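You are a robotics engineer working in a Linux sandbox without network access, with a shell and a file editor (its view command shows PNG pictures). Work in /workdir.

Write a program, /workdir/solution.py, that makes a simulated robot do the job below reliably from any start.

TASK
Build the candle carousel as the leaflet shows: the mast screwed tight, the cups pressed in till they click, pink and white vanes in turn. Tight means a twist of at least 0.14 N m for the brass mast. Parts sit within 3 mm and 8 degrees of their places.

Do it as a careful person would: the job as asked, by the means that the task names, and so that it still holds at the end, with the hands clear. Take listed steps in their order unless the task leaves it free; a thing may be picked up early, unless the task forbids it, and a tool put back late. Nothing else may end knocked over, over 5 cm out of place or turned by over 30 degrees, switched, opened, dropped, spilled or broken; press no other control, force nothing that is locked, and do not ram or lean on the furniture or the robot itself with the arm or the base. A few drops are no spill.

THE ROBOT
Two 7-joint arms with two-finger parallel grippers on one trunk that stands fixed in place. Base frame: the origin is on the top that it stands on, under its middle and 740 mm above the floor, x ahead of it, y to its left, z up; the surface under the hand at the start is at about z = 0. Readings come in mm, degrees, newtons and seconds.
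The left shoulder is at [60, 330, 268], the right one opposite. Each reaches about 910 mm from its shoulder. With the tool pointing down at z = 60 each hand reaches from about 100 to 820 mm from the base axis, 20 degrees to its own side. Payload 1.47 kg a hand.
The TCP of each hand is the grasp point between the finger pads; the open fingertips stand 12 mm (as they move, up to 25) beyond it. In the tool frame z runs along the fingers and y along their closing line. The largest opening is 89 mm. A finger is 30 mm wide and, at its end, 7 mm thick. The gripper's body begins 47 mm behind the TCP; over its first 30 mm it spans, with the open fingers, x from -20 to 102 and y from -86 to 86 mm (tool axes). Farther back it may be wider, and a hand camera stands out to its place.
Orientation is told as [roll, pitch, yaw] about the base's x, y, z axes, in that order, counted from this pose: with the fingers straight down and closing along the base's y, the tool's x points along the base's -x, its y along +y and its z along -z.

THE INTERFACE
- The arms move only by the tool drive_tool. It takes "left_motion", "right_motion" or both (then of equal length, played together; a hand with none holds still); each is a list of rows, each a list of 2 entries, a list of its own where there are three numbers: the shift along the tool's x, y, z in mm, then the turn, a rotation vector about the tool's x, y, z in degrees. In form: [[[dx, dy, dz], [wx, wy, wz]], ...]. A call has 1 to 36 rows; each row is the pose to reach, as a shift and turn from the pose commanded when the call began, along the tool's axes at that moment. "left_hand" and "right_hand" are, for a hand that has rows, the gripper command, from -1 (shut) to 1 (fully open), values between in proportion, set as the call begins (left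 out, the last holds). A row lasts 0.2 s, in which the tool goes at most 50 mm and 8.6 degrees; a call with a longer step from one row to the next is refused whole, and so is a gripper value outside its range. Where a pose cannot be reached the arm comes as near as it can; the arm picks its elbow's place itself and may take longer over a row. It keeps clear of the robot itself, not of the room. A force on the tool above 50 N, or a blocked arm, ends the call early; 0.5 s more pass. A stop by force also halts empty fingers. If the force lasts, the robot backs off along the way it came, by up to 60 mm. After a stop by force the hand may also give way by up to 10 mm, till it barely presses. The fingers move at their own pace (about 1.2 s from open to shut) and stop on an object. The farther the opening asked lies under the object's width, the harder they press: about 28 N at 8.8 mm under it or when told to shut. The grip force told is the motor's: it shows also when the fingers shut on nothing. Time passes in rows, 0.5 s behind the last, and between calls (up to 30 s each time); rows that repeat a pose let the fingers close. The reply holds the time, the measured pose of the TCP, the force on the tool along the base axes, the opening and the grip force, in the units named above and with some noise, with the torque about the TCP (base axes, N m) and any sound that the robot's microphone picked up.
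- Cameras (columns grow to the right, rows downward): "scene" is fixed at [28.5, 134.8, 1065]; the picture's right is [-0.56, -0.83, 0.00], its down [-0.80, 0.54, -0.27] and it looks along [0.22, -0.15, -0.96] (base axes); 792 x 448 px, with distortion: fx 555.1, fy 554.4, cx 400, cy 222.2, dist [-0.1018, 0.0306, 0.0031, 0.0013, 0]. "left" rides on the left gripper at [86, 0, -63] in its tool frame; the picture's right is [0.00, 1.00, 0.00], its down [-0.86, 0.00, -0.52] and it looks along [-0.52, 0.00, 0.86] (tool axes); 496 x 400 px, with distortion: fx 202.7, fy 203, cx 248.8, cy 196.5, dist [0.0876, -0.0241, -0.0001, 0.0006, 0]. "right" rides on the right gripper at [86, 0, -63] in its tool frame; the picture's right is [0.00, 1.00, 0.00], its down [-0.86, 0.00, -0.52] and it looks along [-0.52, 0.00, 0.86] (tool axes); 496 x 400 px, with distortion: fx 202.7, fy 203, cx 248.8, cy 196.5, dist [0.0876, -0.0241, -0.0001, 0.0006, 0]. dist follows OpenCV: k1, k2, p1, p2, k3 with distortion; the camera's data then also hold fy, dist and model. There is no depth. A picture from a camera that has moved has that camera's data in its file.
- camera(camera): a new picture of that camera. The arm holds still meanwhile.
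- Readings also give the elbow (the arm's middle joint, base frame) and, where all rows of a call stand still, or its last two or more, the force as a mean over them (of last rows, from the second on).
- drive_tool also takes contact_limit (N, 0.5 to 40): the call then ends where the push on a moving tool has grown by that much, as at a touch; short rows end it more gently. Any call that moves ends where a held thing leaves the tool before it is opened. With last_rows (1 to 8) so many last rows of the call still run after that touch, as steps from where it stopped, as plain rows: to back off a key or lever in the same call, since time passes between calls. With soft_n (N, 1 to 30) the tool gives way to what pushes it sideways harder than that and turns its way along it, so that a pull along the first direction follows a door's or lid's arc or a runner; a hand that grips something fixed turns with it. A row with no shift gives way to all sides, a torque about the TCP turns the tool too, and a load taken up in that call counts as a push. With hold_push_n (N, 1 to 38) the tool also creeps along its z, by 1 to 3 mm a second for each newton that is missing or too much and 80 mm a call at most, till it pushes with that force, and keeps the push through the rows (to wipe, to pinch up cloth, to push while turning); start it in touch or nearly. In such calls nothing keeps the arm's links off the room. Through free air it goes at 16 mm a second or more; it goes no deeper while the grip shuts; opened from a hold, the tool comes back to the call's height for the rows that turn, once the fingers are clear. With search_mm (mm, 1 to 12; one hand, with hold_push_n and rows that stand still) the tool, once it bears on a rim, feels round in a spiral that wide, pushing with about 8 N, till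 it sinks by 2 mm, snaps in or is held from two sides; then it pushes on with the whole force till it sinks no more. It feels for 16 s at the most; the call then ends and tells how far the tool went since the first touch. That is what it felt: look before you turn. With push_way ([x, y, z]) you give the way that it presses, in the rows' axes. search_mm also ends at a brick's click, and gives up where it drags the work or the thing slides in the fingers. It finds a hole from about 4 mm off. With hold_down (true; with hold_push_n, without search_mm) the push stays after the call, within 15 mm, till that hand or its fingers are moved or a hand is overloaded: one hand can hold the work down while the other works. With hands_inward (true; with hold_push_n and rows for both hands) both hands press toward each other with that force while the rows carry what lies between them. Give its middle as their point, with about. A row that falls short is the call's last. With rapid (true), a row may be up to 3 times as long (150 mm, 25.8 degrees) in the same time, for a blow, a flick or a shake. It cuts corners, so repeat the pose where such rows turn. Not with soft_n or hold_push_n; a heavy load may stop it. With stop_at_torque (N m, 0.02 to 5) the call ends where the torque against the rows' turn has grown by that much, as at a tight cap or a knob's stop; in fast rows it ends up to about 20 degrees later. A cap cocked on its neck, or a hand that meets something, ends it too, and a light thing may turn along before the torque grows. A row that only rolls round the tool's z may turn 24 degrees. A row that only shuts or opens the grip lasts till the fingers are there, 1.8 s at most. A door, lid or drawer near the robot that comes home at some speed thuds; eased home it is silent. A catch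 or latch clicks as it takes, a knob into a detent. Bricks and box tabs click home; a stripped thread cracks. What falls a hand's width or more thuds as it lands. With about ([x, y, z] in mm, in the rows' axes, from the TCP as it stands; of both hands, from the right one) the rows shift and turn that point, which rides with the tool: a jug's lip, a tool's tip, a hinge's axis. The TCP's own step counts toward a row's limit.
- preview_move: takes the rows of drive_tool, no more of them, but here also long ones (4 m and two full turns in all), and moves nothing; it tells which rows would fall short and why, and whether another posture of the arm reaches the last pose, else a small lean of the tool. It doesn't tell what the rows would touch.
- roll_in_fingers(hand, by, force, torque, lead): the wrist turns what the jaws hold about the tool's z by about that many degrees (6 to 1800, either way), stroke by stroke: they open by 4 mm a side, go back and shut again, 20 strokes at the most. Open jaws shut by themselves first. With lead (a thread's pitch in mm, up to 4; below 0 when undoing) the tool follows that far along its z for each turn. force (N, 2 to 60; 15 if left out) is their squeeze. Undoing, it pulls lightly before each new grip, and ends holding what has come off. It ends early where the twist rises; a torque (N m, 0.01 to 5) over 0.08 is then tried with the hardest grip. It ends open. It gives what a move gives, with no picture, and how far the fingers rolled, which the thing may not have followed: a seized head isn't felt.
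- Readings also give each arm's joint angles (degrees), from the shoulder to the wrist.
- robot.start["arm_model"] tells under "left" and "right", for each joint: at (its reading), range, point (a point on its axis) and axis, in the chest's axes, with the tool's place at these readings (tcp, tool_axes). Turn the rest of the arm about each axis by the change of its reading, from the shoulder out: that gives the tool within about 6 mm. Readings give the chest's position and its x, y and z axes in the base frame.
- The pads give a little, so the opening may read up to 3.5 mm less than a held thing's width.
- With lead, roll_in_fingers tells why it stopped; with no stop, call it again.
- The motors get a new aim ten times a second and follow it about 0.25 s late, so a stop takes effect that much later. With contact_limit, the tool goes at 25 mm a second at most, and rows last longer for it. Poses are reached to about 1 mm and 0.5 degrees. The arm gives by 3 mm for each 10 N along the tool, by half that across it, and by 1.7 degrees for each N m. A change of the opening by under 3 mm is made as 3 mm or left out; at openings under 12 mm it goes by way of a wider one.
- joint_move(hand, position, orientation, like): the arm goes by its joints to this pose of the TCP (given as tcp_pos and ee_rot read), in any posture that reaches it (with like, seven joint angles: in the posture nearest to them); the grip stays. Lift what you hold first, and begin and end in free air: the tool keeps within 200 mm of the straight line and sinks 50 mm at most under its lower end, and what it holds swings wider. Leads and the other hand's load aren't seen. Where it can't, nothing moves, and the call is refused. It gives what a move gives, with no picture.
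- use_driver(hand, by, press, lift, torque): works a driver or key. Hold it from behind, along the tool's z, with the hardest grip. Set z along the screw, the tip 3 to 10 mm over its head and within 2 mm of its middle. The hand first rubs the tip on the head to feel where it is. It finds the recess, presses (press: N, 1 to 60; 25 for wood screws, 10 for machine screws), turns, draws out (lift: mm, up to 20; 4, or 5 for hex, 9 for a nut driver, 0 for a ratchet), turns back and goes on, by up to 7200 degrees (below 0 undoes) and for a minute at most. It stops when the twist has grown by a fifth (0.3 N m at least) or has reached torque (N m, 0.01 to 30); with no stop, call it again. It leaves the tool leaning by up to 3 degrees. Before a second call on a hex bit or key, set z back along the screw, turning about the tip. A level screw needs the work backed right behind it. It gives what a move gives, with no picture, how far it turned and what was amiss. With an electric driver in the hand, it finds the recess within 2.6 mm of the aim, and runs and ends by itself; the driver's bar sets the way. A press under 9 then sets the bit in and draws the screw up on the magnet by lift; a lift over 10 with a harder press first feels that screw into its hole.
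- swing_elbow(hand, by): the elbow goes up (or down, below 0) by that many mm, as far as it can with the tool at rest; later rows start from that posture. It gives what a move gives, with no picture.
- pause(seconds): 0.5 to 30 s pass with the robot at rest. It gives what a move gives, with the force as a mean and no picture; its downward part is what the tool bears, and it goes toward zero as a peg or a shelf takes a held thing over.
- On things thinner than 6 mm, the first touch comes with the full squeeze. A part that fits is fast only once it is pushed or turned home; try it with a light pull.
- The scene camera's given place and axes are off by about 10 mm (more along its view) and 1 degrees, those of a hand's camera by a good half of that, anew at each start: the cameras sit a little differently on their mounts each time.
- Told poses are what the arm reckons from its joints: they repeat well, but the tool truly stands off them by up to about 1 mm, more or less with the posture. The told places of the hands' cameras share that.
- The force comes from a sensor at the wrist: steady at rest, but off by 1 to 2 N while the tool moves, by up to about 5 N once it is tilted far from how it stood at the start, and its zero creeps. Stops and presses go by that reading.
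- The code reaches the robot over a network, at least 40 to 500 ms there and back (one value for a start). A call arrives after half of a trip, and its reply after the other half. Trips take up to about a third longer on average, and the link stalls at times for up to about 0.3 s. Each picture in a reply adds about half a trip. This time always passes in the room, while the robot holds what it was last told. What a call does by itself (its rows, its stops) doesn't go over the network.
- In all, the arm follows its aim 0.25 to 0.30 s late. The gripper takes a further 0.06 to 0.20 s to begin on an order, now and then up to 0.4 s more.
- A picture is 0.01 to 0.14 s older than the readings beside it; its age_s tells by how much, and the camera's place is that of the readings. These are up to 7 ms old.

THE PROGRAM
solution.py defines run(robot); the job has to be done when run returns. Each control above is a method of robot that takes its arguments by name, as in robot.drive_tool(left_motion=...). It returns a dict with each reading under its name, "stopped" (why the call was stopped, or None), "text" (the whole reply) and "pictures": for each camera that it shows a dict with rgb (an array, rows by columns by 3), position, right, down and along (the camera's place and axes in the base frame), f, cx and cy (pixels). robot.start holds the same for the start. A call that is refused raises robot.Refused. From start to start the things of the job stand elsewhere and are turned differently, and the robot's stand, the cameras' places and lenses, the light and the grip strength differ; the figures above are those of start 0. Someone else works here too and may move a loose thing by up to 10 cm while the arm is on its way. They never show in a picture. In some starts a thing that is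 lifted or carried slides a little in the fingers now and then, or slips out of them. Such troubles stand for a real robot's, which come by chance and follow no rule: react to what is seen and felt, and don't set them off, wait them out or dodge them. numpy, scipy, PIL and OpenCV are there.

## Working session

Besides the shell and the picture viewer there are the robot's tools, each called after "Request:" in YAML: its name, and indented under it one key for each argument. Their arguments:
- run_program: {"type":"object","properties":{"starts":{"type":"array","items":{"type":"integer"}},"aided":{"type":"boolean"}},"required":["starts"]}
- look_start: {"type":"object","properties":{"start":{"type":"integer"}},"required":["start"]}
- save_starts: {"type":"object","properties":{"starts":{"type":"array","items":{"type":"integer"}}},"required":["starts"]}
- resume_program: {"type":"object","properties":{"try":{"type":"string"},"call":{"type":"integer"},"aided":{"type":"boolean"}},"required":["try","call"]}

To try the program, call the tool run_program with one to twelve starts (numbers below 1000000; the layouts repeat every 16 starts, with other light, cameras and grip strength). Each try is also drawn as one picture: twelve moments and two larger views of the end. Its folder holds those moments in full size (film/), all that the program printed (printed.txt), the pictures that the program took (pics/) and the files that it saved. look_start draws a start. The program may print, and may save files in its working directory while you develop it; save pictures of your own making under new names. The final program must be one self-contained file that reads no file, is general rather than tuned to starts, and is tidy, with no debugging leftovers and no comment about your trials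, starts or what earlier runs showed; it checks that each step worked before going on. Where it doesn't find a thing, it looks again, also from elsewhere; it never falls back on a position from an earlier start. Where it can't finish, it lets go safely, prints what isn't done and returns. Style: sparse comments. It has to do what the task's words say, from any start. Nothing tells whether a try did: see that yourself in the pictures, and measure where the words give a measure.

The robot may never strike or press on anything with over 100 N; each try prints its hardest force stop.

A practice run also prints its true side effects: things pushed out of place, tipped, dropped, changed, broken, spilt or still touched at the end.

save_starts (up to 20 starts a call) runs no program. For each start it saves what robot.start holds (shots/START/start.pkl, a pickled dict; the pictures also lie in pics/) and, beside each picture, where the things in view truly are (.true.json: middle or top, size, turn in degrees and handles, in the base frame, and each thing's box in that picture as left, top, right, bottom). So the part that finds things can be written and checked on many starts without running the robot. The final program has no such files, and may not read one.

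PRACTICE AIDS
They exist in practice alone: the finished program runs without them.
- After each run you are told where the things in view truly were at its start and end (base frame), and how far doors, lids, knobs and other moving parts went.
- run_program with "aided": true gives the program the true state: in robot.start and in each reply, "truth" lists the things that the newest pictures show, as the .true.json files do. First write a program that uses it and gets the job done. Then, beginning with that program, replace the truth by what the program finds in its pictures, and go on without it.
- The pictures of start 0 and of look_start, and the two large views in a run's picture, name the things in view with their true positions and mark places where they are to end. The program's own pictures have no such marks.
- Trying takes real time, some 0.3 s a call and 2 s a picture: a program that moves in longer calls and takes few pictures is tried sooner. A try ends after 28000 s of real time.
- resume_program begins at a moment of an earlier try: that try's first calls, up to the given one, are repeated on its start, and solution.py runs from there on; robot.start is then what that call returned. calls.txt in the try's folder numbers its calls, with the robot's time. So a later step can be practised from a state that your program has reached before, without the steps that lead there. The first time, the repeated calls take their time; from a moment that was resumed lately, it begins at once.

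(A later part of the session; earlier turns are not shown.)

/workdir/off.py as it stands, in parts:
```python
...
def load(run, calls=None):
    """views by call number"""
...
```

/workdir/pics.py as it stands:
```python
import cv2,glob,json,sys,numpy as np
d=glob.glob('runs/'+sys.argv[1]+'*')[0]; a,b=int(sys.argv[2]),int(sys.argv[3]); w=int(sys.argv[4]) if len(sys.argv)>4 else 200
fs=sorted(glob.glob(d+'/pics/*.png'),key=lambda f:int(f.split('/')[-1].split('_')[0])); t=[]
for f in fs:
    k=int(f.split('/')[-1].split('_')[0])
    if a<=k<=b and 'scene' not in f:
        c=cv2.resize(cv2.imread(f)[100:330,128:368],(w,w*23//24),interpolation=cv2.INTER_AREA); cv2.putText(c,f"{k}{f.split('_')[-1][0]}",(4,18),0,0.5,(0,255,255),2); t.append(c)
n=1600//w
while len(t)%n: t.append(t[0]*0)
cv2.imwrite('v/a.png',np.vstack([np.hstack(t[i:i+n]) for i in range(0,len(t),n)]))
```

```bash
cd /workdir && cat src/70_build.py
```

```text
# ---------------------------------------------------------------- building

OFFSETS = np.stack(np.meshgrid(*[np.arange(-6, 6.1, 0.25)] * 2, [0.0], indexing="ij"), -1)[:, :, 0]
PATIENCE = 7
ORDER = ("mast", "deck", "cup", "candle", "hub")
THREAD = 1150  # the mast turns by more than this on its way down
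SITE = Shape([turned([(75, 0), (75, 230)])])  # the room that the carousel takes up


def in_place(kind, off):
    """Whether a part that is this far off its seat counts as seated."""
    turn = apart(off, pose())[1] if kind in VANES else angle_between(off[:3, 2], EZ)
    return norm(off[:2, 3]) < 4 and abs(off[2, 3]) < (4 if kind in ("deck", "hub") else 6) and turn < 12


class Builder:
    """Works through the leaflet; after a setback it looks afresh and goes on from what it sees."""

    def __init__(self, robot):
        self.link, self.room = Link(robot), Room()
        self.arms = [Arm(self.link, self.room, hand) for hand in HANDS]
        self.arms[0].partner, self.arms[1].partner = self.arms[::-1]
        self.surveys, self.rolled, self.shun, self.strokes, self.latest = 0, 0, [], [], None
        self.chores, self.tight, self.reviewed = 4, False, False

    # ---- knowing where things are

    def only(self, kind):
        things = self.room.of_kind(kind)
        if not things:
            self.room.stale = True
            raise Trouble(f"the {kind} is not found")
        return things[0]

    def nearest_arm(self, point):
        return min(self.arms, key=lambda arm: abs(norm((point - arm.chain.shoulder)[:2]) - 330))

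    def survey(self):
        """Looks over the whole table and finds all that is not yet mounted."""
        room, views = self.room, []
        for arm in self.arms:
            arm.partner.park()
            arm.ready(OPEN)
            for T in arm.lookouts(self.surveys):
                with contextlib.suppress(Trouble):
                    arm.travel(arm.roomy(T, [OPEN]))
                    views.append(arm.look())
        if not self.surveys:
            self.calibrate(views)
        room.things = [t for t in room.things if t.host or t.kind == "base"]
        self.follow(views, 2000)
        if self.surveys and room.of_kind("base"):
            self.adopt(views)
        doubtful = []
        for kind, count in COUNTS.items():
            missing = count - len(room.of_kind(kind))
            found = find(kind, views, room.things, missing) if missing else []
            sure = [t for t in found[:missing] if t.quality > SURE + 0.08]
            room.things += sure
            doubtful += found[len(sure):][:3 * (missing - len(sure))]
        self.surveys += 1
        posts = [np.zeros(3)] + [arm.chain.shoulder for arm in self.arms]
        room.map_clutter(views, posts)
        for guess in doubtful:
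            if len(room.of_kind(guess.kind)) < COUNTS[guess.kind] and not guess.shape.flat:
                close = self.nearest_arm(guess.centre).inspect(guess.centre, 3)
                thing = seek(guess.kind, close or views, guess.centre, room.things)
                if thing.quality > SURE and not any(thing.clashes(t) for t in room.things):
                    room.things.append(thing)
                    room.map_clutter(views, posts)
        room.stale = False

    def calibrate(self, views):
        """Finds how the cameras sit on the hands, from the base and the trays."""
        things = []
        for kind in FLAT:
            things += find(kind, views, things, 1)[:1]
        for reaches in ((9, 6, 4, 3), (4, 3, 2)):
            fit(things, views, STANDING, reaches=reaches, eyes=[arm.eye for arm in self.arms])
            things = [t for t in things if t.quality > SURE]

    def adopt(self, views):
        """Counts a part as mounted if it is seen in a seat that was taken to be free; only its click tells of a cup."""
        for kind in ("mast", "deck", "candle", "hub") + VANES:
            for host, seat in self.seats(kind):
                turns = range(0, SHAPES[kind].period % 360 or 1, 15)
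                tries = [Thing(kind, host.T @ seat @ pose(R=rot(EZ, turn))) for turn in turns]
                thing = max(tries, key=lambda t: self.sighting(t, views))
                if self.sighting(thing, views) > SURE - 0.08:
                    thing.host, thing.seat = host, inv(host.T) @ thing.T
                    self.room.things.append(thing)

    def refit(self, thing, views):
        seen = Thing(thing.kind, thing.T)
        settle(seen, best_views(views, thing.centre), [t for t in self.room.things if t is not thing])
        return seen

    def sighting(self, thing, views):
        """How well a part is seen where it is taken to sit; 0 if it is seen off that place."""
        seen = self.refit(thing, views)
        return seen.quality * in_place(thing.kind, inv(thing.T) @ seen.T)

    def presence(self, thing, views):
        """Above 0 if a part shows in its seat, below 0 if the seat shows without it."""
        votes = [evidence(thing, [view], self.room.things) for view in views] + [0]
        return 1 if max(votes) > 0.35 or self.sighting(thing, views) > 0.25 else min(votes) + max(votes)

    def track(self, thing, views, within=0):
        """Finds a thing again, with all that it carries; tells whether it was found."""
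        others, carried = [t for t in self.room.things if t is not thing], self.room.carried_by(thing)
        close, period = best_views(views, thing.centre) or views, thing.shape.period or 360
        marked = thing.kind in ("base", "hub") and sum(t.kind == "cup" for t in carried) < COUNTS["cup"]
        if thing.kind == "hub" and thing.host:
            tries = rotor_fits(thing, carried, [view.behind([t for t in others if t not in carried], thing) for view in close])
        else:
            fifths = (0, -1, 1, -2, 2) if marked else (0,)
            tries = [Thing(thing.kind, thing.T @ pose(R=rot(EZ, k * period / 5))) for k in fifths]
            for trial in tries:
                settle(trial, close, others, (9, 5, 3, 2), STANDING if thing.host else FREE)
        best = max(tries, key=lambda t: t.quality + 0.02 * (t is tries[0]))
        if best.quality < SURE + 0.1 * (not thing.shape.flat) and within:
            found = find(thing.kind, views, [t for t in others if t.host is None], 1, thing.centre, within)
            best = max([best] + found, key=lambda t: t.quality)
        if best.quality < SURE - 0.1:
            return False
        close, moved = best_views(views, best.centre, 3), norm(best.centre - thing.centre) > 4
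        if thing.kind == "base" and not marked and (within or moved):
            period = 5
        turns = sorted((best.T @ pose(R=rot(EZ, turn)) for turn in range(0, 360, period)), key=lambda T: apart(T, thing.T)[1])

        def doubt(T):
            parts = [Thing(t.kind, T @ inv(thing.T) @ t.T) for t in carried]
            around = parts + [t for t in others if t not in carried]
            shown = sum(evidence(t, close, around) for t in parts if t.kind not in ("mast", "deck", "hub"))
            return min(apart(T, thing.T)[1], 30) / (200 if moved else 50) - shown
        if thing.kind == "base" and not moved:
            turns = [T for T in turns if apart(T, thing.T)[1] < 46]
        self.room.move(thing, min(turns, key=doubt) if len(turns) > 1 else turns[0])
        thing.quality = best.quality
        return True

    def follow(self, views, within):
        """Finds the base again, and the hub that turns freely on it."""
        for thing in self.room.of_kind("base") + [t for t in self.room.of_kind("hub") if t.host]:
            if views:
                self.track(thing, views, within * (thing.host is None))

    def study_grip(self, arm, view, way=-EZ):
        """Sees how far the load has slid along that way between the pads."""
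        thing, closing = arm.held, arm.tool[:3, 1]
        axes = frame(way - closing * np.dot(closing, way) + 0.01 * arm.tool[:3, 2], closing)
        slide, swivel = (FIXED, 0.3, 4, FIXED, FIXED, FIXED), (1, 0.3, 3, FIXED, 5, FIXED)
        best = max(0.2, support(thing.in_hand(), [view]) - 0.03)
        stay, as_taken = [np.zeros(3)], (arm.tool @ inv(arm.grasp.T) - thing.T)[:3, 3]
        slid = [s * axes[:, 2] for s in (-6, 6, 12, 18, 24, 30)] + [as_taken]
        for starts, loose in ((stay, slide), (slid, slide), (stay * (thing.kind not in ("cup", "candle")), swivel)):
            trials = [thing.in_hand(start) for start in starts]
            for trial in trials:
                fit([trial], [view], loose, axes, reaches=(7, 4, 2.5, 2))
            for trial in sorted(trials, key=lambda t: t.quality)[-1:]:
                if trial.quality > best:
                    thing.T, best = trial.T, trial.quality
            best = max(0.35, support(thing.in_hand(), [view]) + 0.12)
        arm.grip = inv(thing.T) @ arm.tool

    # ---- where things belong

    def seats(self, kind):
        """The free seats for a part of this kind: the thing that has each, and the pose in its frame."""
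        if kind in VANES and not self.mounted("hub"):
            return []
        host = self.only("hub" if kind in VANES else "base")
        if kind in VANES:
            seats = [(host, pose(SLOT_RADIUS * heading(a) + HUB_FACE * EZ, rot(EZ, a))) for a in range(0, 360, 60)]
            for vane in self.room.carried_by(host):
                seats = [(h, s) for h, s in seats if round(apart(s, vane.seat)[1] / 60) % 2 == (vane.kind != kind)]
        elif kind == "candle":
            seats = [(cup, pose(CUP_FLOOR * EZ)) for cup in self.room.of_kind("cup") if cup.host]
        elif kind == "cup":
            seats = [(host, pose(HOLE_RADIUS * heading(a) + (BASE_TOP - CUP_STEM) * EZ)) for a in (0, 90, 180, 270)]
        else:
            seats = [(host, pose(EZ * (BASE_TOP + {"mast": 0, "deck": BOSS_TOP, "hub": MAST_TOP - HUB_BORE}[kind])))]
        return [(h, s) for h, s in seats if not any(t.host is h and apart(s, t.seat)[0] < 5 for t in self.room.of_kind(kind))]

    def plan(self, thing):
        seats = self.seats(thing.kind)
        turns = [0] if thing.kind in VANES else range(0, 360, 15 if len(seats) == 1 else 30)
        return Plan(self.arms, thing, [levelled(h.T @ s) @ pose(R=rot(EZ, turn)) for h, s in seats for turn in turns])

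    def on_top(self, thing):
        """Whether it can be lifted without another loose part."""
        others = [t for t in self.room.loose(*ROUND, *VANES) if t is not thing]
        pts = apply(thing.T, thing.shape.points)
        return all(clearance(others, pts + h * EZ, 5).min() > 0 for h in (6, 9, 12, 16, 20, 25, 30))

    # ---- taking

    def laden_arm(self):
        return next((arm for arm in self.arms if arm.held), None)

    def fetch(self, kinds):
        """Picks up a part of one of these kinds: the colours in turn, and first what the rotor would come to cover."""
        middle, kinds = self.only("base").centre, [k for k in kinds if self.mounted(k) < COUNTS[k]]
        things = self.room.loose(*kinds)
        things.sort(key=lambda t: (not self.on_top(t), t.kind == self.latest, norm((t.centre - middle)[:2])))
        urgent = (t for t in things if t.kind in VANES and norm((t.centre - middle)[:2]) < 180 and self.plan(t).hemmed_in())
        arm = self.take_any(filter(self.on_top, urgent), 3) or self.take_any(things, 0) or self.take_any(things, 3)
        if not arm:
            self.room.stale = True
            raise Trouble(f"no {' or '.join(kinds)} is found where it can be taken")
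        return arm

    def take_any(self, things, slides):
        """Picks up the first of these things that offers a grasp; gives the arm that holds it."""
        for thing in things:
            pick, views = self.prepare(thing, slides)
            if pick:
                self.shun.append((pick.arm, pick.grasp.family))
                self.take(thing, pick, views)
                return pick.arm
        return None

    def prepare(self, thing, slides):
        """Chooses a grasp from close views; a thing that offers none is slid into the open so many times at most."""
        def choose():
            plan = self.plan(thing)
            return plan.best_pick(self.shun) or slides and (plan.best_pinch(self.shun) or plan.best_slide(self.strokes[-4:]))
        choice = choose()
        if choice:
            views = self.close_views(choice.arm, thing)
            self.confirm(thing, views, 25)
            for slid in range(slides + 1):
                choice = choose()
                if choice and choice.grasp:
                    return choice, views
                if not choice or slid == slides:
                    break
                views = self.slide(thing, choice)
        self.strokes = self.strokes[-4:][not choice:]
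        return None, []

    def close_views(self, arm, thing):
        arm.ready(OPEN)
        return arm.inspect(thing.centre) or arm.partner.inspect(thing.centre)

    def slide(self, thing, choice):
        arm = choice.arm
        arm.partner.park()
        arm.ready(0)
        self.strokes.append(choice.goal)
        arm.travel(backed(shifted(choice.tool, 6 * EZ), 50), choice)
        self.room.stale = True
        if arm.move(shifted(choice.tool, 6 * EZ), 5, contact_limit=4) or not arm.shift(-20 * EZ, 1.5, contact_limit=2):
            raise Trouble(f"the fingertips did not touch down by the {thing.kind}")
        if choice.goal[2]:
            arm.shift(choice.goal * EZ, 2)
            arm.shift(choice.goal * [1, 1, 0], 2.5, contact_limit=8)
        else:
            way = arm.tool[:3, :3].T @ choice.goal
            arm.drive([STILL] * 4 + [[(way * k / 25).tolist(), [0, 0, 0]] for k in range(1, 26)],
                      hold_push_n=2, push_way=(-arm.tool[2, :3]).tolist(), contact_limit=8)
        arm.shift(6 * EZ, 3)
        arm.withdraw(50, 10)
        thing.T = shifted(thing.T, choice.goal / 2)
        views = self.close_views(arm, thing)
        if not (views and self.track(thing, views, 90)):
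            raise Trouble(f"the {thing.kind} is not found after sliding it")
        self.room.stale = False
        return views

    def confirm(self, thing, views, within=0):
        before = thing.centre
        if not (views and self.track(thing, views, within)) or norm(thing.centre - before) > 12:
            self.room.stale = True
            raise Trouble(f"the {thing.kind} is not where it was")

    def take(self, thing, pick, views):
        arm, grasp = pick.arm, pick.grasp
        arm.partner.park()
        arm.ready(grasp.opening)
        arm.travel(backed(pick.tool, 60), pick)
        view = arm.look()
        self.confirm(thing, [view] + views)
        if misfit(thing, [view.behind(self.room.things, thing)]) > 0.6:
            self.room.stale = True
            raise Trouble(f"the {thing.kind} has been moved")
        goal = thing.T @ grasp.T
        self.room.stale = True
        arm.steer(backed(goal, 30), goal[:3, 2])
        if arm.move(goal, 5, contact_limit=4) and apart(arm.tool, goal)[0] > 3:
            raise Trouble(f"the fingers met something beside the {thing.kind}")
< truncated lines 294-325 >
...T @ second.T
        taker.steer(backed(goal, 25), goal[:3, 2])
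        if taker.move(goal, 5, contact_limit=4) and apart(taker.tool, goal)[0] > 3:
            raise Trouble("the hands touched")
        self.close(taker, thing, second)
        giver.held = None
        giver.set_gap(giver.grasp.opening)
        giver.withdraw(40, 8)
        giver.withdraw(70, 25)
        view = taker.look()
        self.study_grip(taker, view, -view.camera[:3, 1])
        giver.park()
        return taker

    # ---- putting

    def put(self, arm, choice):
        thing, fitting = arm.held, FITTINGS[arm.held.kind]
        host, seat = min(self.seats(thing.kind), key=lambda pair: apart(pair[0].T @ pair[1], choice.goal)[0])
        seat = seat @ pose(R=rot(EZ, bearing(choice.goal[:3, 0]) - bearing((host.T @ seat)[:3, 0])))
        arm.partner.park()
        arm.travel(shifted(choice.tool, (fitting.entry + 45) * EZ), choice)
        self.link.clicked = False
        self.insert(arm, host, seat)
        self.drive_home(arm)
        arm.held = None
        thing.T, thing.host, thing.seat = host.T @ seat, host, seat
        arm.set_gap(arm.grasp.width + fitting.release)
        if thing.kind == "mast" and arm.grasp.width == 8:
            arm.steer(shifted(thing.T @ arm.grasp.T, 4 * EZ), np.zeros(3))
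            self.run_down(arm)
        arm.withdraw(20, 5)
        arm.withdraw(30, 15)
        if thing.kind != "cup":
            self.check(arm, thing)

    def insert(self, arm, host, seat):
        """Tries the likeliest spot for the hole; each miss rules that spot out."""
        thing, fitting = arm.held, FITTINGS[arm.held.kind]
        tip, spread = thing.shape.low[2] * EZ, OFFSETS ** 2 @ [1, 2.5 if thing.kind in VANES else 1, 0]
        prior = np.exp(-spread / 1.6) + 0.05 * np.exp(-spread / 10)
        odds, views, way, unloaded = prior, [], -EZ, arm.push
        for attempt in range(-1, 6):
            views.append(arm.look())
            self.study_grip(arm, views[-1], way)
            self.locate(arm, host, views)
            goal = levelled(host.T @ seat)
            spot = OFFSETS.reshape(-1, 3)[ndimage.gaussian_filter(odds, 2.5 * fitting.play).argmax()]
            if attempt < 0:
                arm.move(goal @ pose((fitting.entry + 20) * EZ) @ arm.grip, 12, contact_limit=5)
                continue
            touched = arm.steer(goal @ pose(spot + (fitting.entry + 4) * EZ) @ arm.grip, -EZ, 4)
            if not touched and self.sink(arm, goal[2, 3], thing.kind in VANES or attempt > 0):
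                return
            miss = apply(inv(goal) @ thing.T, tip) - OFFSETS
            odds = odds * (1 - 0.92 * np.exp(-((miss[..., :2] / fitting.play) ** 4).sum(2)))
            early, way = thing.T[2, 3] - goal[2, 3] - fitting.entry, -EZ
            if early > 2.5 or thing.kind in VANES and -fitting.left < early < -2.5:
                thing.T, odds, way = shifted(thing.T, -early * EZ), prior, np.cross(EZ, arm.tool[:3, 1])
                arm.grip = inv(thing.T) @ arm.tool
            low = arm.tool
            arm.shift((goal[2, 3] + fitting.entry + 18 - thing.T[2, 3]) * EZ, 4)
            if arm.push < unloaded - 2:  # it was in after all, and lifts the base
                arm.move(low, 2, contact_limit=5)
                return
            views.clear()
        self.recover(let_go=True)
        raise Trouble(f"the {thing.kind} does not go in")

    def sink(self, arm, level, feel):
        """Lowers the load till it touches, and may feel round on the rim; tells whether it went in."""
        thing, fitting = arm.held, FITTINGS[arm.held.kind]
        for _ in range(8):
            left = thing.T[2, 3] - level
            if 35 < left < fitting.entry - 20:
                arm.shift((20 - left) * EZ, 5, contact_limit=6)
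            elif arm.shift(-min(left + 7, 36) * EZ, 1.5, contact_limit=3):
                left = thing.T[2, 3] - level
                if left < fitting.left:
                    return True
                on_rim = feel and -(2.5 if thing.kind in VANES else 5) < left - fitting.entry < 2.5
                arm.press(fitting.coax, 4, **{"search_mm": 3} if on_rim else {})
                if thing.T[2, 3] - level > left - 2.5:
                    break
            elif left < 29:
                break
        return False

    def drive_home(self, arm):
        kind = arm.held.kind
        push = FITTINGS[kind].push
        if push:
            arm.press(push)
            if kind == "cup" and not self.link.clicked:
                arm.press(push + 9, 8)
            arm.ease()
            if kind == "cup" and not self.link.clicked:
                raise Trouble("the cup does not click")

    def locate(self, arm, host, views):
        """Finds the thing that has the seat in these views; else looks for it from higher up and breaks off."""
        before = host.T
        if self.track(host, views) and np.dot(apart(before, host.T), [1, 0.4]) < 10:
            return
        arm.get_clear()
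        self.follow(arm.inspect(self.only("base").centre, 3, 380), 170)
        raise Trouble("the carousel is not where it was")

    def check(self, arm, thing):
        """Looks whether a part is in its seat, in doubt from more sides; gives the views."""
        arm.ready(max(arm.gap, 30))
        for count, distance, within, need in ((2, 190, 0, 0.5), (4, 240, 170, -0.3)):
            views = arm.inspect(thing.centre, count, distance)
            self.follow(views, within)
            if self.presence(thing, views) > need:
                return views
        for part in [thing] + self.room.carried_by(thing):
            part.host = None
        self.room.stale = True
        raise Trouble(f"the {thing.kind} is not seen in its place")

    def review(self):
        """A last look at all the parts that only rest in their seats."""
        base = self.only("base")
        arm = self.nearest_arm(base.centre)
        views = arm.inspect(base.centre + 100 * EZ, 3, 260)
        self.follow(views, 170)
        for thing in self.room.of_kind("hub", "candle", *VANES):
            if self.presence(thing, views) < -0.3:
                self.check(arm, thing)
        self.reviewed = True

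    def lay_down(self, arm):
        """Sets the load on a free spot of the mat; a round part is stood up if it can be."""
        thing, room = arm.held, self.room
        arm.partner.park()
        solids, cells = arm.obstacles(), GRID[::8, ::8][room.mat[::8, ::8]]
        free = np.minimum(clearance(solids, cells, 64), room.SPREADS[(room.tops[tuple(cell_of(cells).T)][:, 1:] == 0).sum(1)])
        posts = clearance(room.trunk + room.of_kind("base") + [a.column for a in self.arms], cells, 150)
        spots = cells[np.argsort(np.linalg.norm(cells - [330, 0, 0], axis=1) - 8 * free - 4 * posts)[:6]]
        turns = [tool_down(0, pitch) @ arm.grip[:3, :3].T for pitch in (0, -25, 25, -45)] + [np.eye(3)] * (thing.kind in ROUND)
        choices = []
        for spot, R, yaw in itertools.product(spots, turns, range(0, 360, 45)):
            T = pose(spot, rot(EZ, yaw) @ R) @ pose(-thing.shape.centre)
            T = shifted(T, -apply(T, thing.shape.points)[:, 2].min() * EZ)
            if arm.slack(solids, T @ arm.grip, arm.grasp.opening) > 0:
                fall = 0 if thing.kind in ROUND and T[2, 2] > 0.999 else apply(T, thing.shape.centre)[2]
                choices.append(Choice(fall / 3 + norm(spot - spots[0]) / 100, T @ arm.grip))
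        for choice in itertools.islice(arm.reachable(choices, solids, lambda T: shifted(T, 100 * EZ)), 0, 12, 3):
            with contextlib.suppress(Trouble):
                arm.travel(shifted(choice.tool, 50 * EZ), choice)
                break
        else:
            raise Trouble(f"there is no room to lay the {thing.kind} down")
        self.set_down(arm)

    def set_down(self, arm):
        """Lowers the load onto what lies under it, and lets go."""
        if arm.held:
            arm.shift(-(apply(arm.held.T, arm.held.shape.points)[:, 2].min() + 4) * EZ, 3, contact_limit=3)
        arm.held, self.room.stale = None, True
        arm.set_gap(arm.grasp.opening + 6)
        arm.withdraw(60, 10)

    # ---- the mast

    def run_down(self, arm):
        """Spins the mast down its thread with the fingertips."""
        for _ in range(7):
            reply = arm.act("roll_in_fingers", hand=arm.hand, by=1800, force=16, torque=0.05, lead=1.0)
            arm.aim, rolled = arm.tool, abs(reply["fingers rolled"])
            self.rolled += rolled
            if reply["stopped"] and (self.rolled > THREAD or rolled < 20):
                break

    def reach_mast(self, grips, opening):
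        """Brings a hand round the mounted mast in one of these grips."""
        mast, choices = self.only("mast"), []
        for arm in self.arms:
            solids, found = arm.scenery(), []
            for grip in grips:
                T, turned_on = mast.T @ grip, mast.T @ pose(R=rot(EZ, -30)) @ grip
                slack = arm.least_slack(solids, [T, turned_on, backed(T, 30), backed(T, 60), backed(turned_on, 60)], opening)
                if slack > 0:
                    found.append(Choice(max(6 - slack, 0), T, goal=inv(pose(mast.T[:3, 3])) @ T))
            choices += itertools.islice(arm.reachable(found, solids, lambda T: backed(T, 90)), 1)
        if not choices:
            raise Trouble("no hand gets at the mast")
        choice = min(choices, key=lambda c: c.cost)
        arm = choice.arm
        arm.partner.park()
        arm.ready(opening)
        arm.travel(backed(choice.tool, 75), choice)
        self.locate(arm, mast.host, [arm.look()])
        goal = pose(mast.T[:3, 3]) @ choice.goal
        arm.steer(backed(goal, 50), goal[:3, 2])
        if arm.move(goal, 5, contact_limit=5):
            raise Trouble("the fingers met the mast")
        return arm, goal

    def twist(self):
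        """Takes the mast by its wide foot and turns it; tells whether the twist is there."""
        centre = np.array([-2.0, 0, 13])
        turns = [tool_down(yaw, -38) for yaw in range(0, 360, 15)]
        arm, goal = self.reach_mast([pose(25 * EZ - R @ centre, R) for R in turns], 40)
        for _ in range(6):
            arm.move(goal, 5, contact_limit=5)
            arm.drive([STILL] * 3, 0)
            if abs(arm.gap - 24) > 3:
                raise Trouble("the fingers did not close on the foot of the mast")
            down = -arm.tool[2, :3]
            arm.press(10)
            reply = arm.drive([[[0, 0, 0], (down * a).tolist()] for a in range(1, 31)], hold_push_n=10, push_way=down.tolist(),
                              about=centre.tolist(), stop_at_torque=0.22)
            arm.ease()
            arm.set_gap(40)
            tight = "torque grew" in (reply["stopped"] or "")
            if tight:
                break
        arm.withdraw(75, 15)
        return arm, tight

    def tighten(self):
        mast = self.only("mast")
        if self.rolled < THREAD:
            arm, _ = self.reach_mast([g.T for g in grasps("mast") if g.width == 8], 24)
            self.run_down(arm)
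            arm.withdraw(60, 10)
        arm, tight = self.twist()
        self.rolled = 0
        if not tight:
            raise Trouble("the mast is not tight yet")
        if self.refit(mast, self.check(arm, mast)).T[2, 3] > mast.T[2, 3] + 2.4:
            raise Trouble("the mast is not down on the base")
        self.tight = True

    # ---- the whole job

    def make_room(self):
        """Carries off a vane that no hand would get at once the carousel stands."""
        self.chores -= 1
        site = Solid(SITE, self.only("base").T)
        hemmed = (t for t in self.room.loose(*VANES) if self.on_top(t) and self.plan(t).hemmed_in(site))
        arm = self.laden_arm() or self.take_any(hemmed, 0)
        if arm:
            self.lay_down(arm)
        else:
            self.chores = 0

    def mount(self, *kinds):
        arm = self.laden_arm() or self.fetch(kinds)
        for _ in range(3 * (arm.grasp.span == arm.grasp.width)):
            plan = self.plan(arm.held)
            choice = arm.grasp.final and plan.put(arm, arm.grip, arm.grasp.width, -2.5)
            if choice:
                self.put(arm, choice)
                self.shun, self.strokes, self.latest = [], [], plan.thing.kind
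                return
            present = copy.copy(arm.grasp)
            present.T, present.final = arm.grip, False
            second = plan.onward(arm, present)[1]
            if second is None:
                break
            arm = self.pass_over(arm, plan, second)
        kind = arm.held.kind
        self.lay_down(arm)
        raise Trouble(f"the {kind} has to be taken afresh")

    def mounted(self, kind):
        return sum(t.host is not None for t in self.room.of_kind(kind))

    def steps_left(self):
        """The leaflet's steps that are still to do, in their order."""
        steps = [(f"mount a {kind}", functools.partial(self.mount, kind))
                 for kind in ORDER for _ in range(COUNTS[kind] - self.mounted(kind))]
        if not self.tight:
            steps.insert(1 - self.mounted("mast"), ("tighten the mast", self.tighten))
        steps += [(f"mount a {kind}", functools.partial(self.mount, *VANES))
                  for kind in VANES for _ in range(COUNTS[kind] - self.mounted(kind))]
        steps += [("look the carousel over", self.review)] * (not self.reviewed)
        return [("make room round the base", self.make_room)] * (self.chores > 0) + steps

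    def step(self):
        if self.room.stale and not self.laden_arm():
            self.survey()
        if self.steps_left():
            self.steps_left()[0][1]()

    def recover(self, let_go):
        """Gets the hands away from the work, and lays a load down if told to."""
        for arm in sorted(self.arms, key=lambda arm: arm.held is not None):
            with contextlib.suppress(Trouble):
                arm.get_clear()
                if arm.held and let_go:
                    self.lay_down(arm)
        self.room.stale |= let_go

    def rise(self):
        for arm in self.arms:
            arm.move(raised(arm.tool, 380))

    def build(self):
        self.rise()
        setbacks = collections.Counter()
        while self.steps_left() and max(setbacks.values(), default=0) < PATIENCE:
            stage = len(self.steps_left())
            try:
                self.step()
            except Trouble as trouble:
                print(f"Setback: {trouble}.")
                setbacks[stage] += 1
                self.recover(let_go=setbacks[stage] % 3 == 0)
        self.recover(let_go=True)
        for arm in self.arms:
            with contextlib.suppress(Trouble):
                if arm.held:
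                    self.set_down(arm)
                arm.park()
        left = [name for name, _ in self.steps_left()]
        print("Not done: " + ", ".join(left) + "." if left else "The carousel is built.")


def run(robot):
    Builder(robot).build()
```

```bash
cd /workdir && sed -n 290,328p src/70_build.py; awk '$2>470 && $2<1180 && $4=="camera"{printf "%s:%d ", $1,$2}' runs/067_start215/calls.txt; python pics.py 067_start215 230 480 160
```

```text
        self.room.stale = True
        arm.steer(backed(goal, 30), goal[:3, 2])
        if arm.move(goal, 5, contact_limit=4) and apart(arm.tool, goal)[0] > 3:
            raise Trouble(f"the fingers met something beside the {thing.kind}")
        self.close(arm, thing, grasp)
        if pick.goal.any():
            arm.shift(pick.goal + 2 * EZ, 3, contact_limit=6)
        arm.shift(25 * EZ, 5)
        arm.shift(45 * EZ, 15)
        self.room.stale = False
        self.study_grip(arm, arm.look())

    def close(self, arm, thing, grasp):
        """Shuts the fingers; the pads square the thing up and centre it."""
        arm.drive([STILL] * 3, 0)
        if not grasp.width - min(3.5, 0.6 * grasp.width) < arm.gap < grasp.span + 3:
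            raise Trouble(f"the fingers did not close on the {thing.kind}")
        off = inv(thing.T @ grasp.T) @ arm.tool
        arm.held, arm.grasp = thing, grasp
        arm.grip = grasp.T @ pose(off[:3, 3] * [1, 0, 1], rot(EY, rotvec(off[:3, :3])[1]))
        thing.T = arm.tool @ inv(arm.grip)

    def pass_over(self, giver, plan, second):
        taker, thing = giver.partner, giver.held
        give, take = plan.meeting(giver, second)
        taker.park()
        giver.travel(give.tool, give)
        self.study_grip(giver, giver.look())
        taker.set_gap(second.opening)
        taker.travel(backed(thing.T @ second.T, 110), take)
        taker.move(backed(thing.T @ second.T, 50), 20)
        seen = thing.in_hand()
        fit([seen], [giver.look(), taker.look()], reaches=(8, 5, 3, 2))
        if seen.quality > 0.3 and apart(seen.T, thing.T)[0] < 8:
            thing.T, giver.grip = seen.T, inv(seen.T) @ giver.tool
        goal = thing.T @ second.T
        taker.steer(backed(goal, 25), goal[:3, 2])
        if taker.move(goal, 5, contact_limit=4) and apart(taker.tool, goal)[0] > 3:
            raise Trouble("the hands touched")
190:470 200:489 202:491 204:494 210:502 215:508 217:511 224:523 226:525 230:531 236:539 241:546 245:551 251:577 253:580 256:585 270:610 272:612 276:617 283:627 287:632 289:635 295:646 297:649 299:651 302:657 304:659 309:666 315:696 317:699 320:708 334:734 336:736 338:739 341:744 346:751 348:753 353:761 355:764 357:766 360:771 362:774 366:779 373:811 380:825 386:838 390:866 392:869 396:874 402:882 407:888 409:891 415:900 417:902 421:907 427:915 432:922 436:927 442:950 444:953 448:965 456:977 464:992 471:1003 472:1003 481:1016 484:1025 486:1028 503:1056 505:1059 509:1070 517:1082 520:1090 522:1092 541:1121 547:1133 556:1151 564:1164 566:1167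 568:1170 
```

View /workdir/v/a.png

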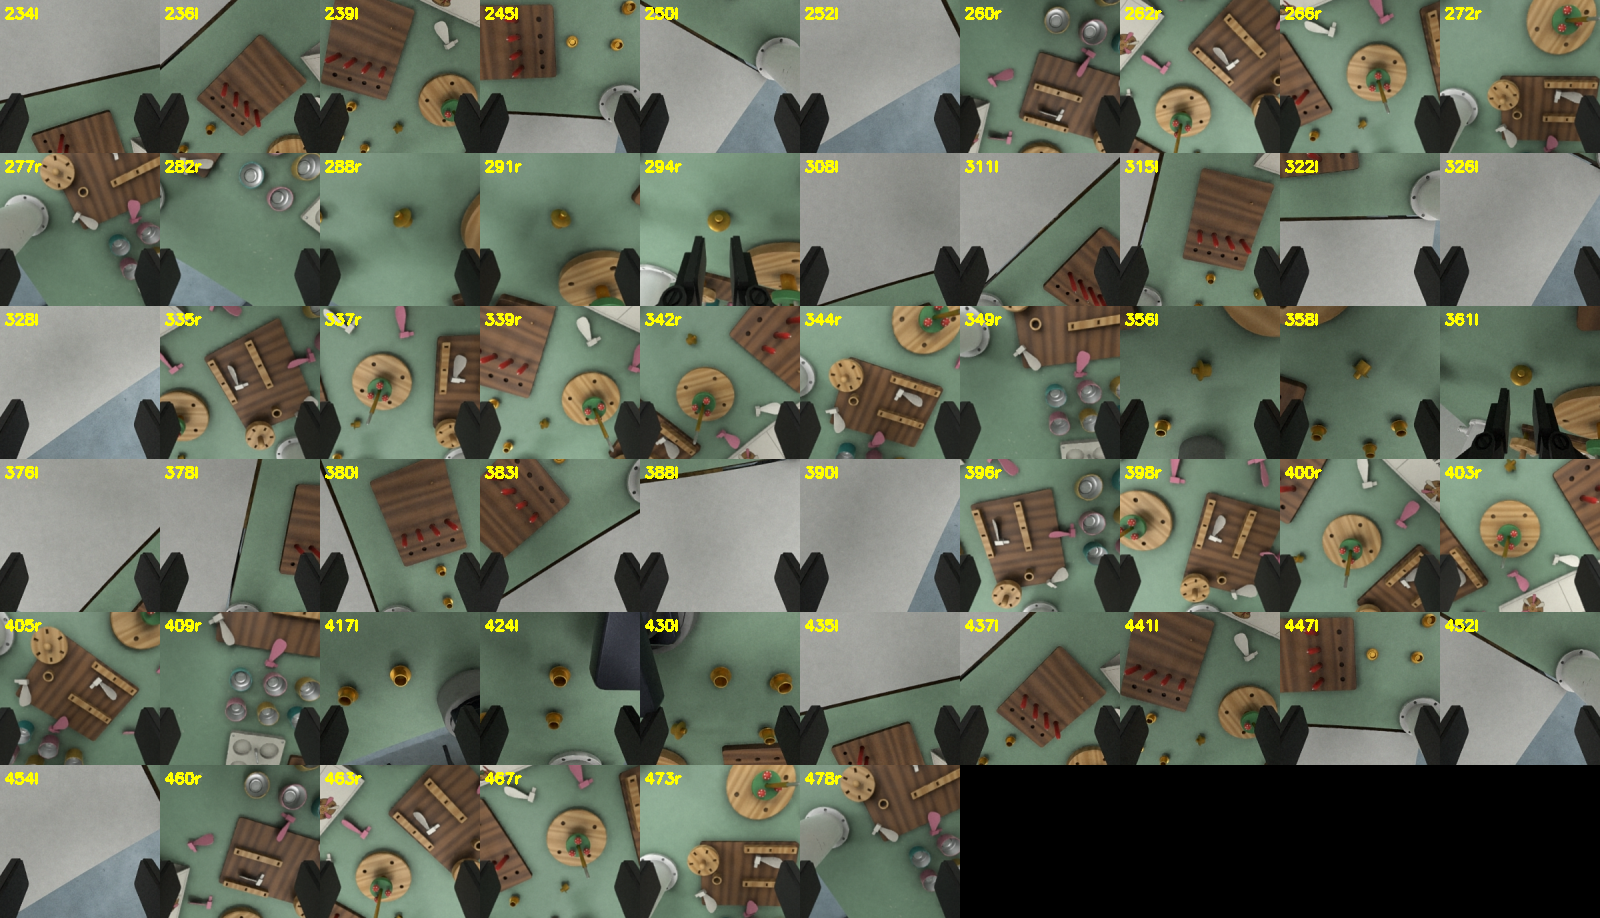

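```bash
cd /workdir && ls runs/067_start215/pics | grep -v json | sort -n | awk -F_ '$1>=195 && $1<=232' | tr '\n' ' '; python - <<'E'
import cv2,glob,json,numpy as np
d='runs/067_start215/pics/'
fs=sorted(glob.glob(d+'*.png'),key=lambda f:int(f.split('/')[-1].split('_')[0]))
sel=[f for f in fs if 'scene' not in f and (205<=int(f.split('/')[-1].split('_')[0])<=230 or int(f.split('/')[-1].split('_')[0]) in (288,291,294,356,358,361))]
t=[]
for f in sel:
    c=cv2.resize(cv2.imread(f)[150:270,188:308],(320,320),interpolation=cv2.INTER_CUBIC); cv2.putText(c,f.split('/')[-1][:-4],(4,18),0,0.6,(0,255,255),2); t.append(c)
    j=json.load(open(f[:-4]+'.json')); print(f.split('/')[-1], np.round(j['position']), np.round(j['along'],2))
while len(t)%5: t.append(t[0]*0)
cv2.imwrite('v/a.png',np.vstack([np.hstack(t[i:i+5]) for i in range(0,len(t),5)]))
E
sed -n '205,226p;285,298p;358,368p' runs/067_start215/calls.txt | tr '\n' ';'
```

```text
209_left.png 211_left.png 214_left.png 218_left.png 224_left.png 209_left.png [ 392. -168.  227.] [-0.26  0.45 -0.85]
211_left.png [442. -84. 227.] [-0.52  0.   -0.85]
214_left.png [299. -38. 173.] [-0.45 -0.26 -0.86]
218_left.png [ 299. -135.  173.] [-0.45  0.26 -0.85]
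224_left.png [278. -27. 163.] [-0.39 -0.34 -0.86]
288_right.png [251.  99. 180.] [-0.26 -0.45 -0.86]
291_right.png [149.  96. 180.] [ 0.26 -0.45 -0.86]
294_right.png [197. 149. 131.] [ 0.02 -0.75 -0.66]
356_left.png [312.   4. 173.] [-0.52 -0.   -0.85]
358_left.png [263. -81. 173.] [-0.26  0.45 -0.86]
361_left.png [255. 149. 122.] [-0.22 -0.76 -0.62]
205 495.8 s drive_tool;206 497.6 s joint_move;207 499.3 s joint_move;208 501.1 s joint_move;209 502.4 s drive_tool;210 502.6 s camera;211 504.3 s drive_tool;212 505.8 s joint_move;213 507.3 s joint_move;214 508.7 s drive_tool;215 508.9 s camera;216 511.0 s drive_tool;217 511.2 s camera;218 513.7 s drive_tool;219 515.6 s drive_tool;220 518.2 s joint_move;221 519.8 s joint_move;222 521.4 s joint_move;223 522.7 s drive_tool;224 523.0 s camera;225 525.2 s drive_tool;226 525.5 s camera;285 631.1 s joint_move;286 632.5 s drive_tool;287 632.7 s camera;288 635.0 s drive_tool;289 635.2 s camera;290 637.9 s drive_tool;291 640.0 s drive_tool;292 642.7 s joint_move;293 644.5 s joint_move;294 646.6 s drive_tool;295 646.9 s camera;296 649.0 s drive_tool;297 649.2 s camera;298 651.3 s drive_tool;358 769.2 s drive_tool;359 771.7 s drive_tool;360 771.9 s camera;361 774.3 s drive_tool;362 774.5 s camera;363 776.1 s drive_tool;364 778.1 s joint_move;365 779.4 s drive_tool;366 779.6 s camera;367 799.3 s drive_tool;368 801.8 s drive_tool;
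```

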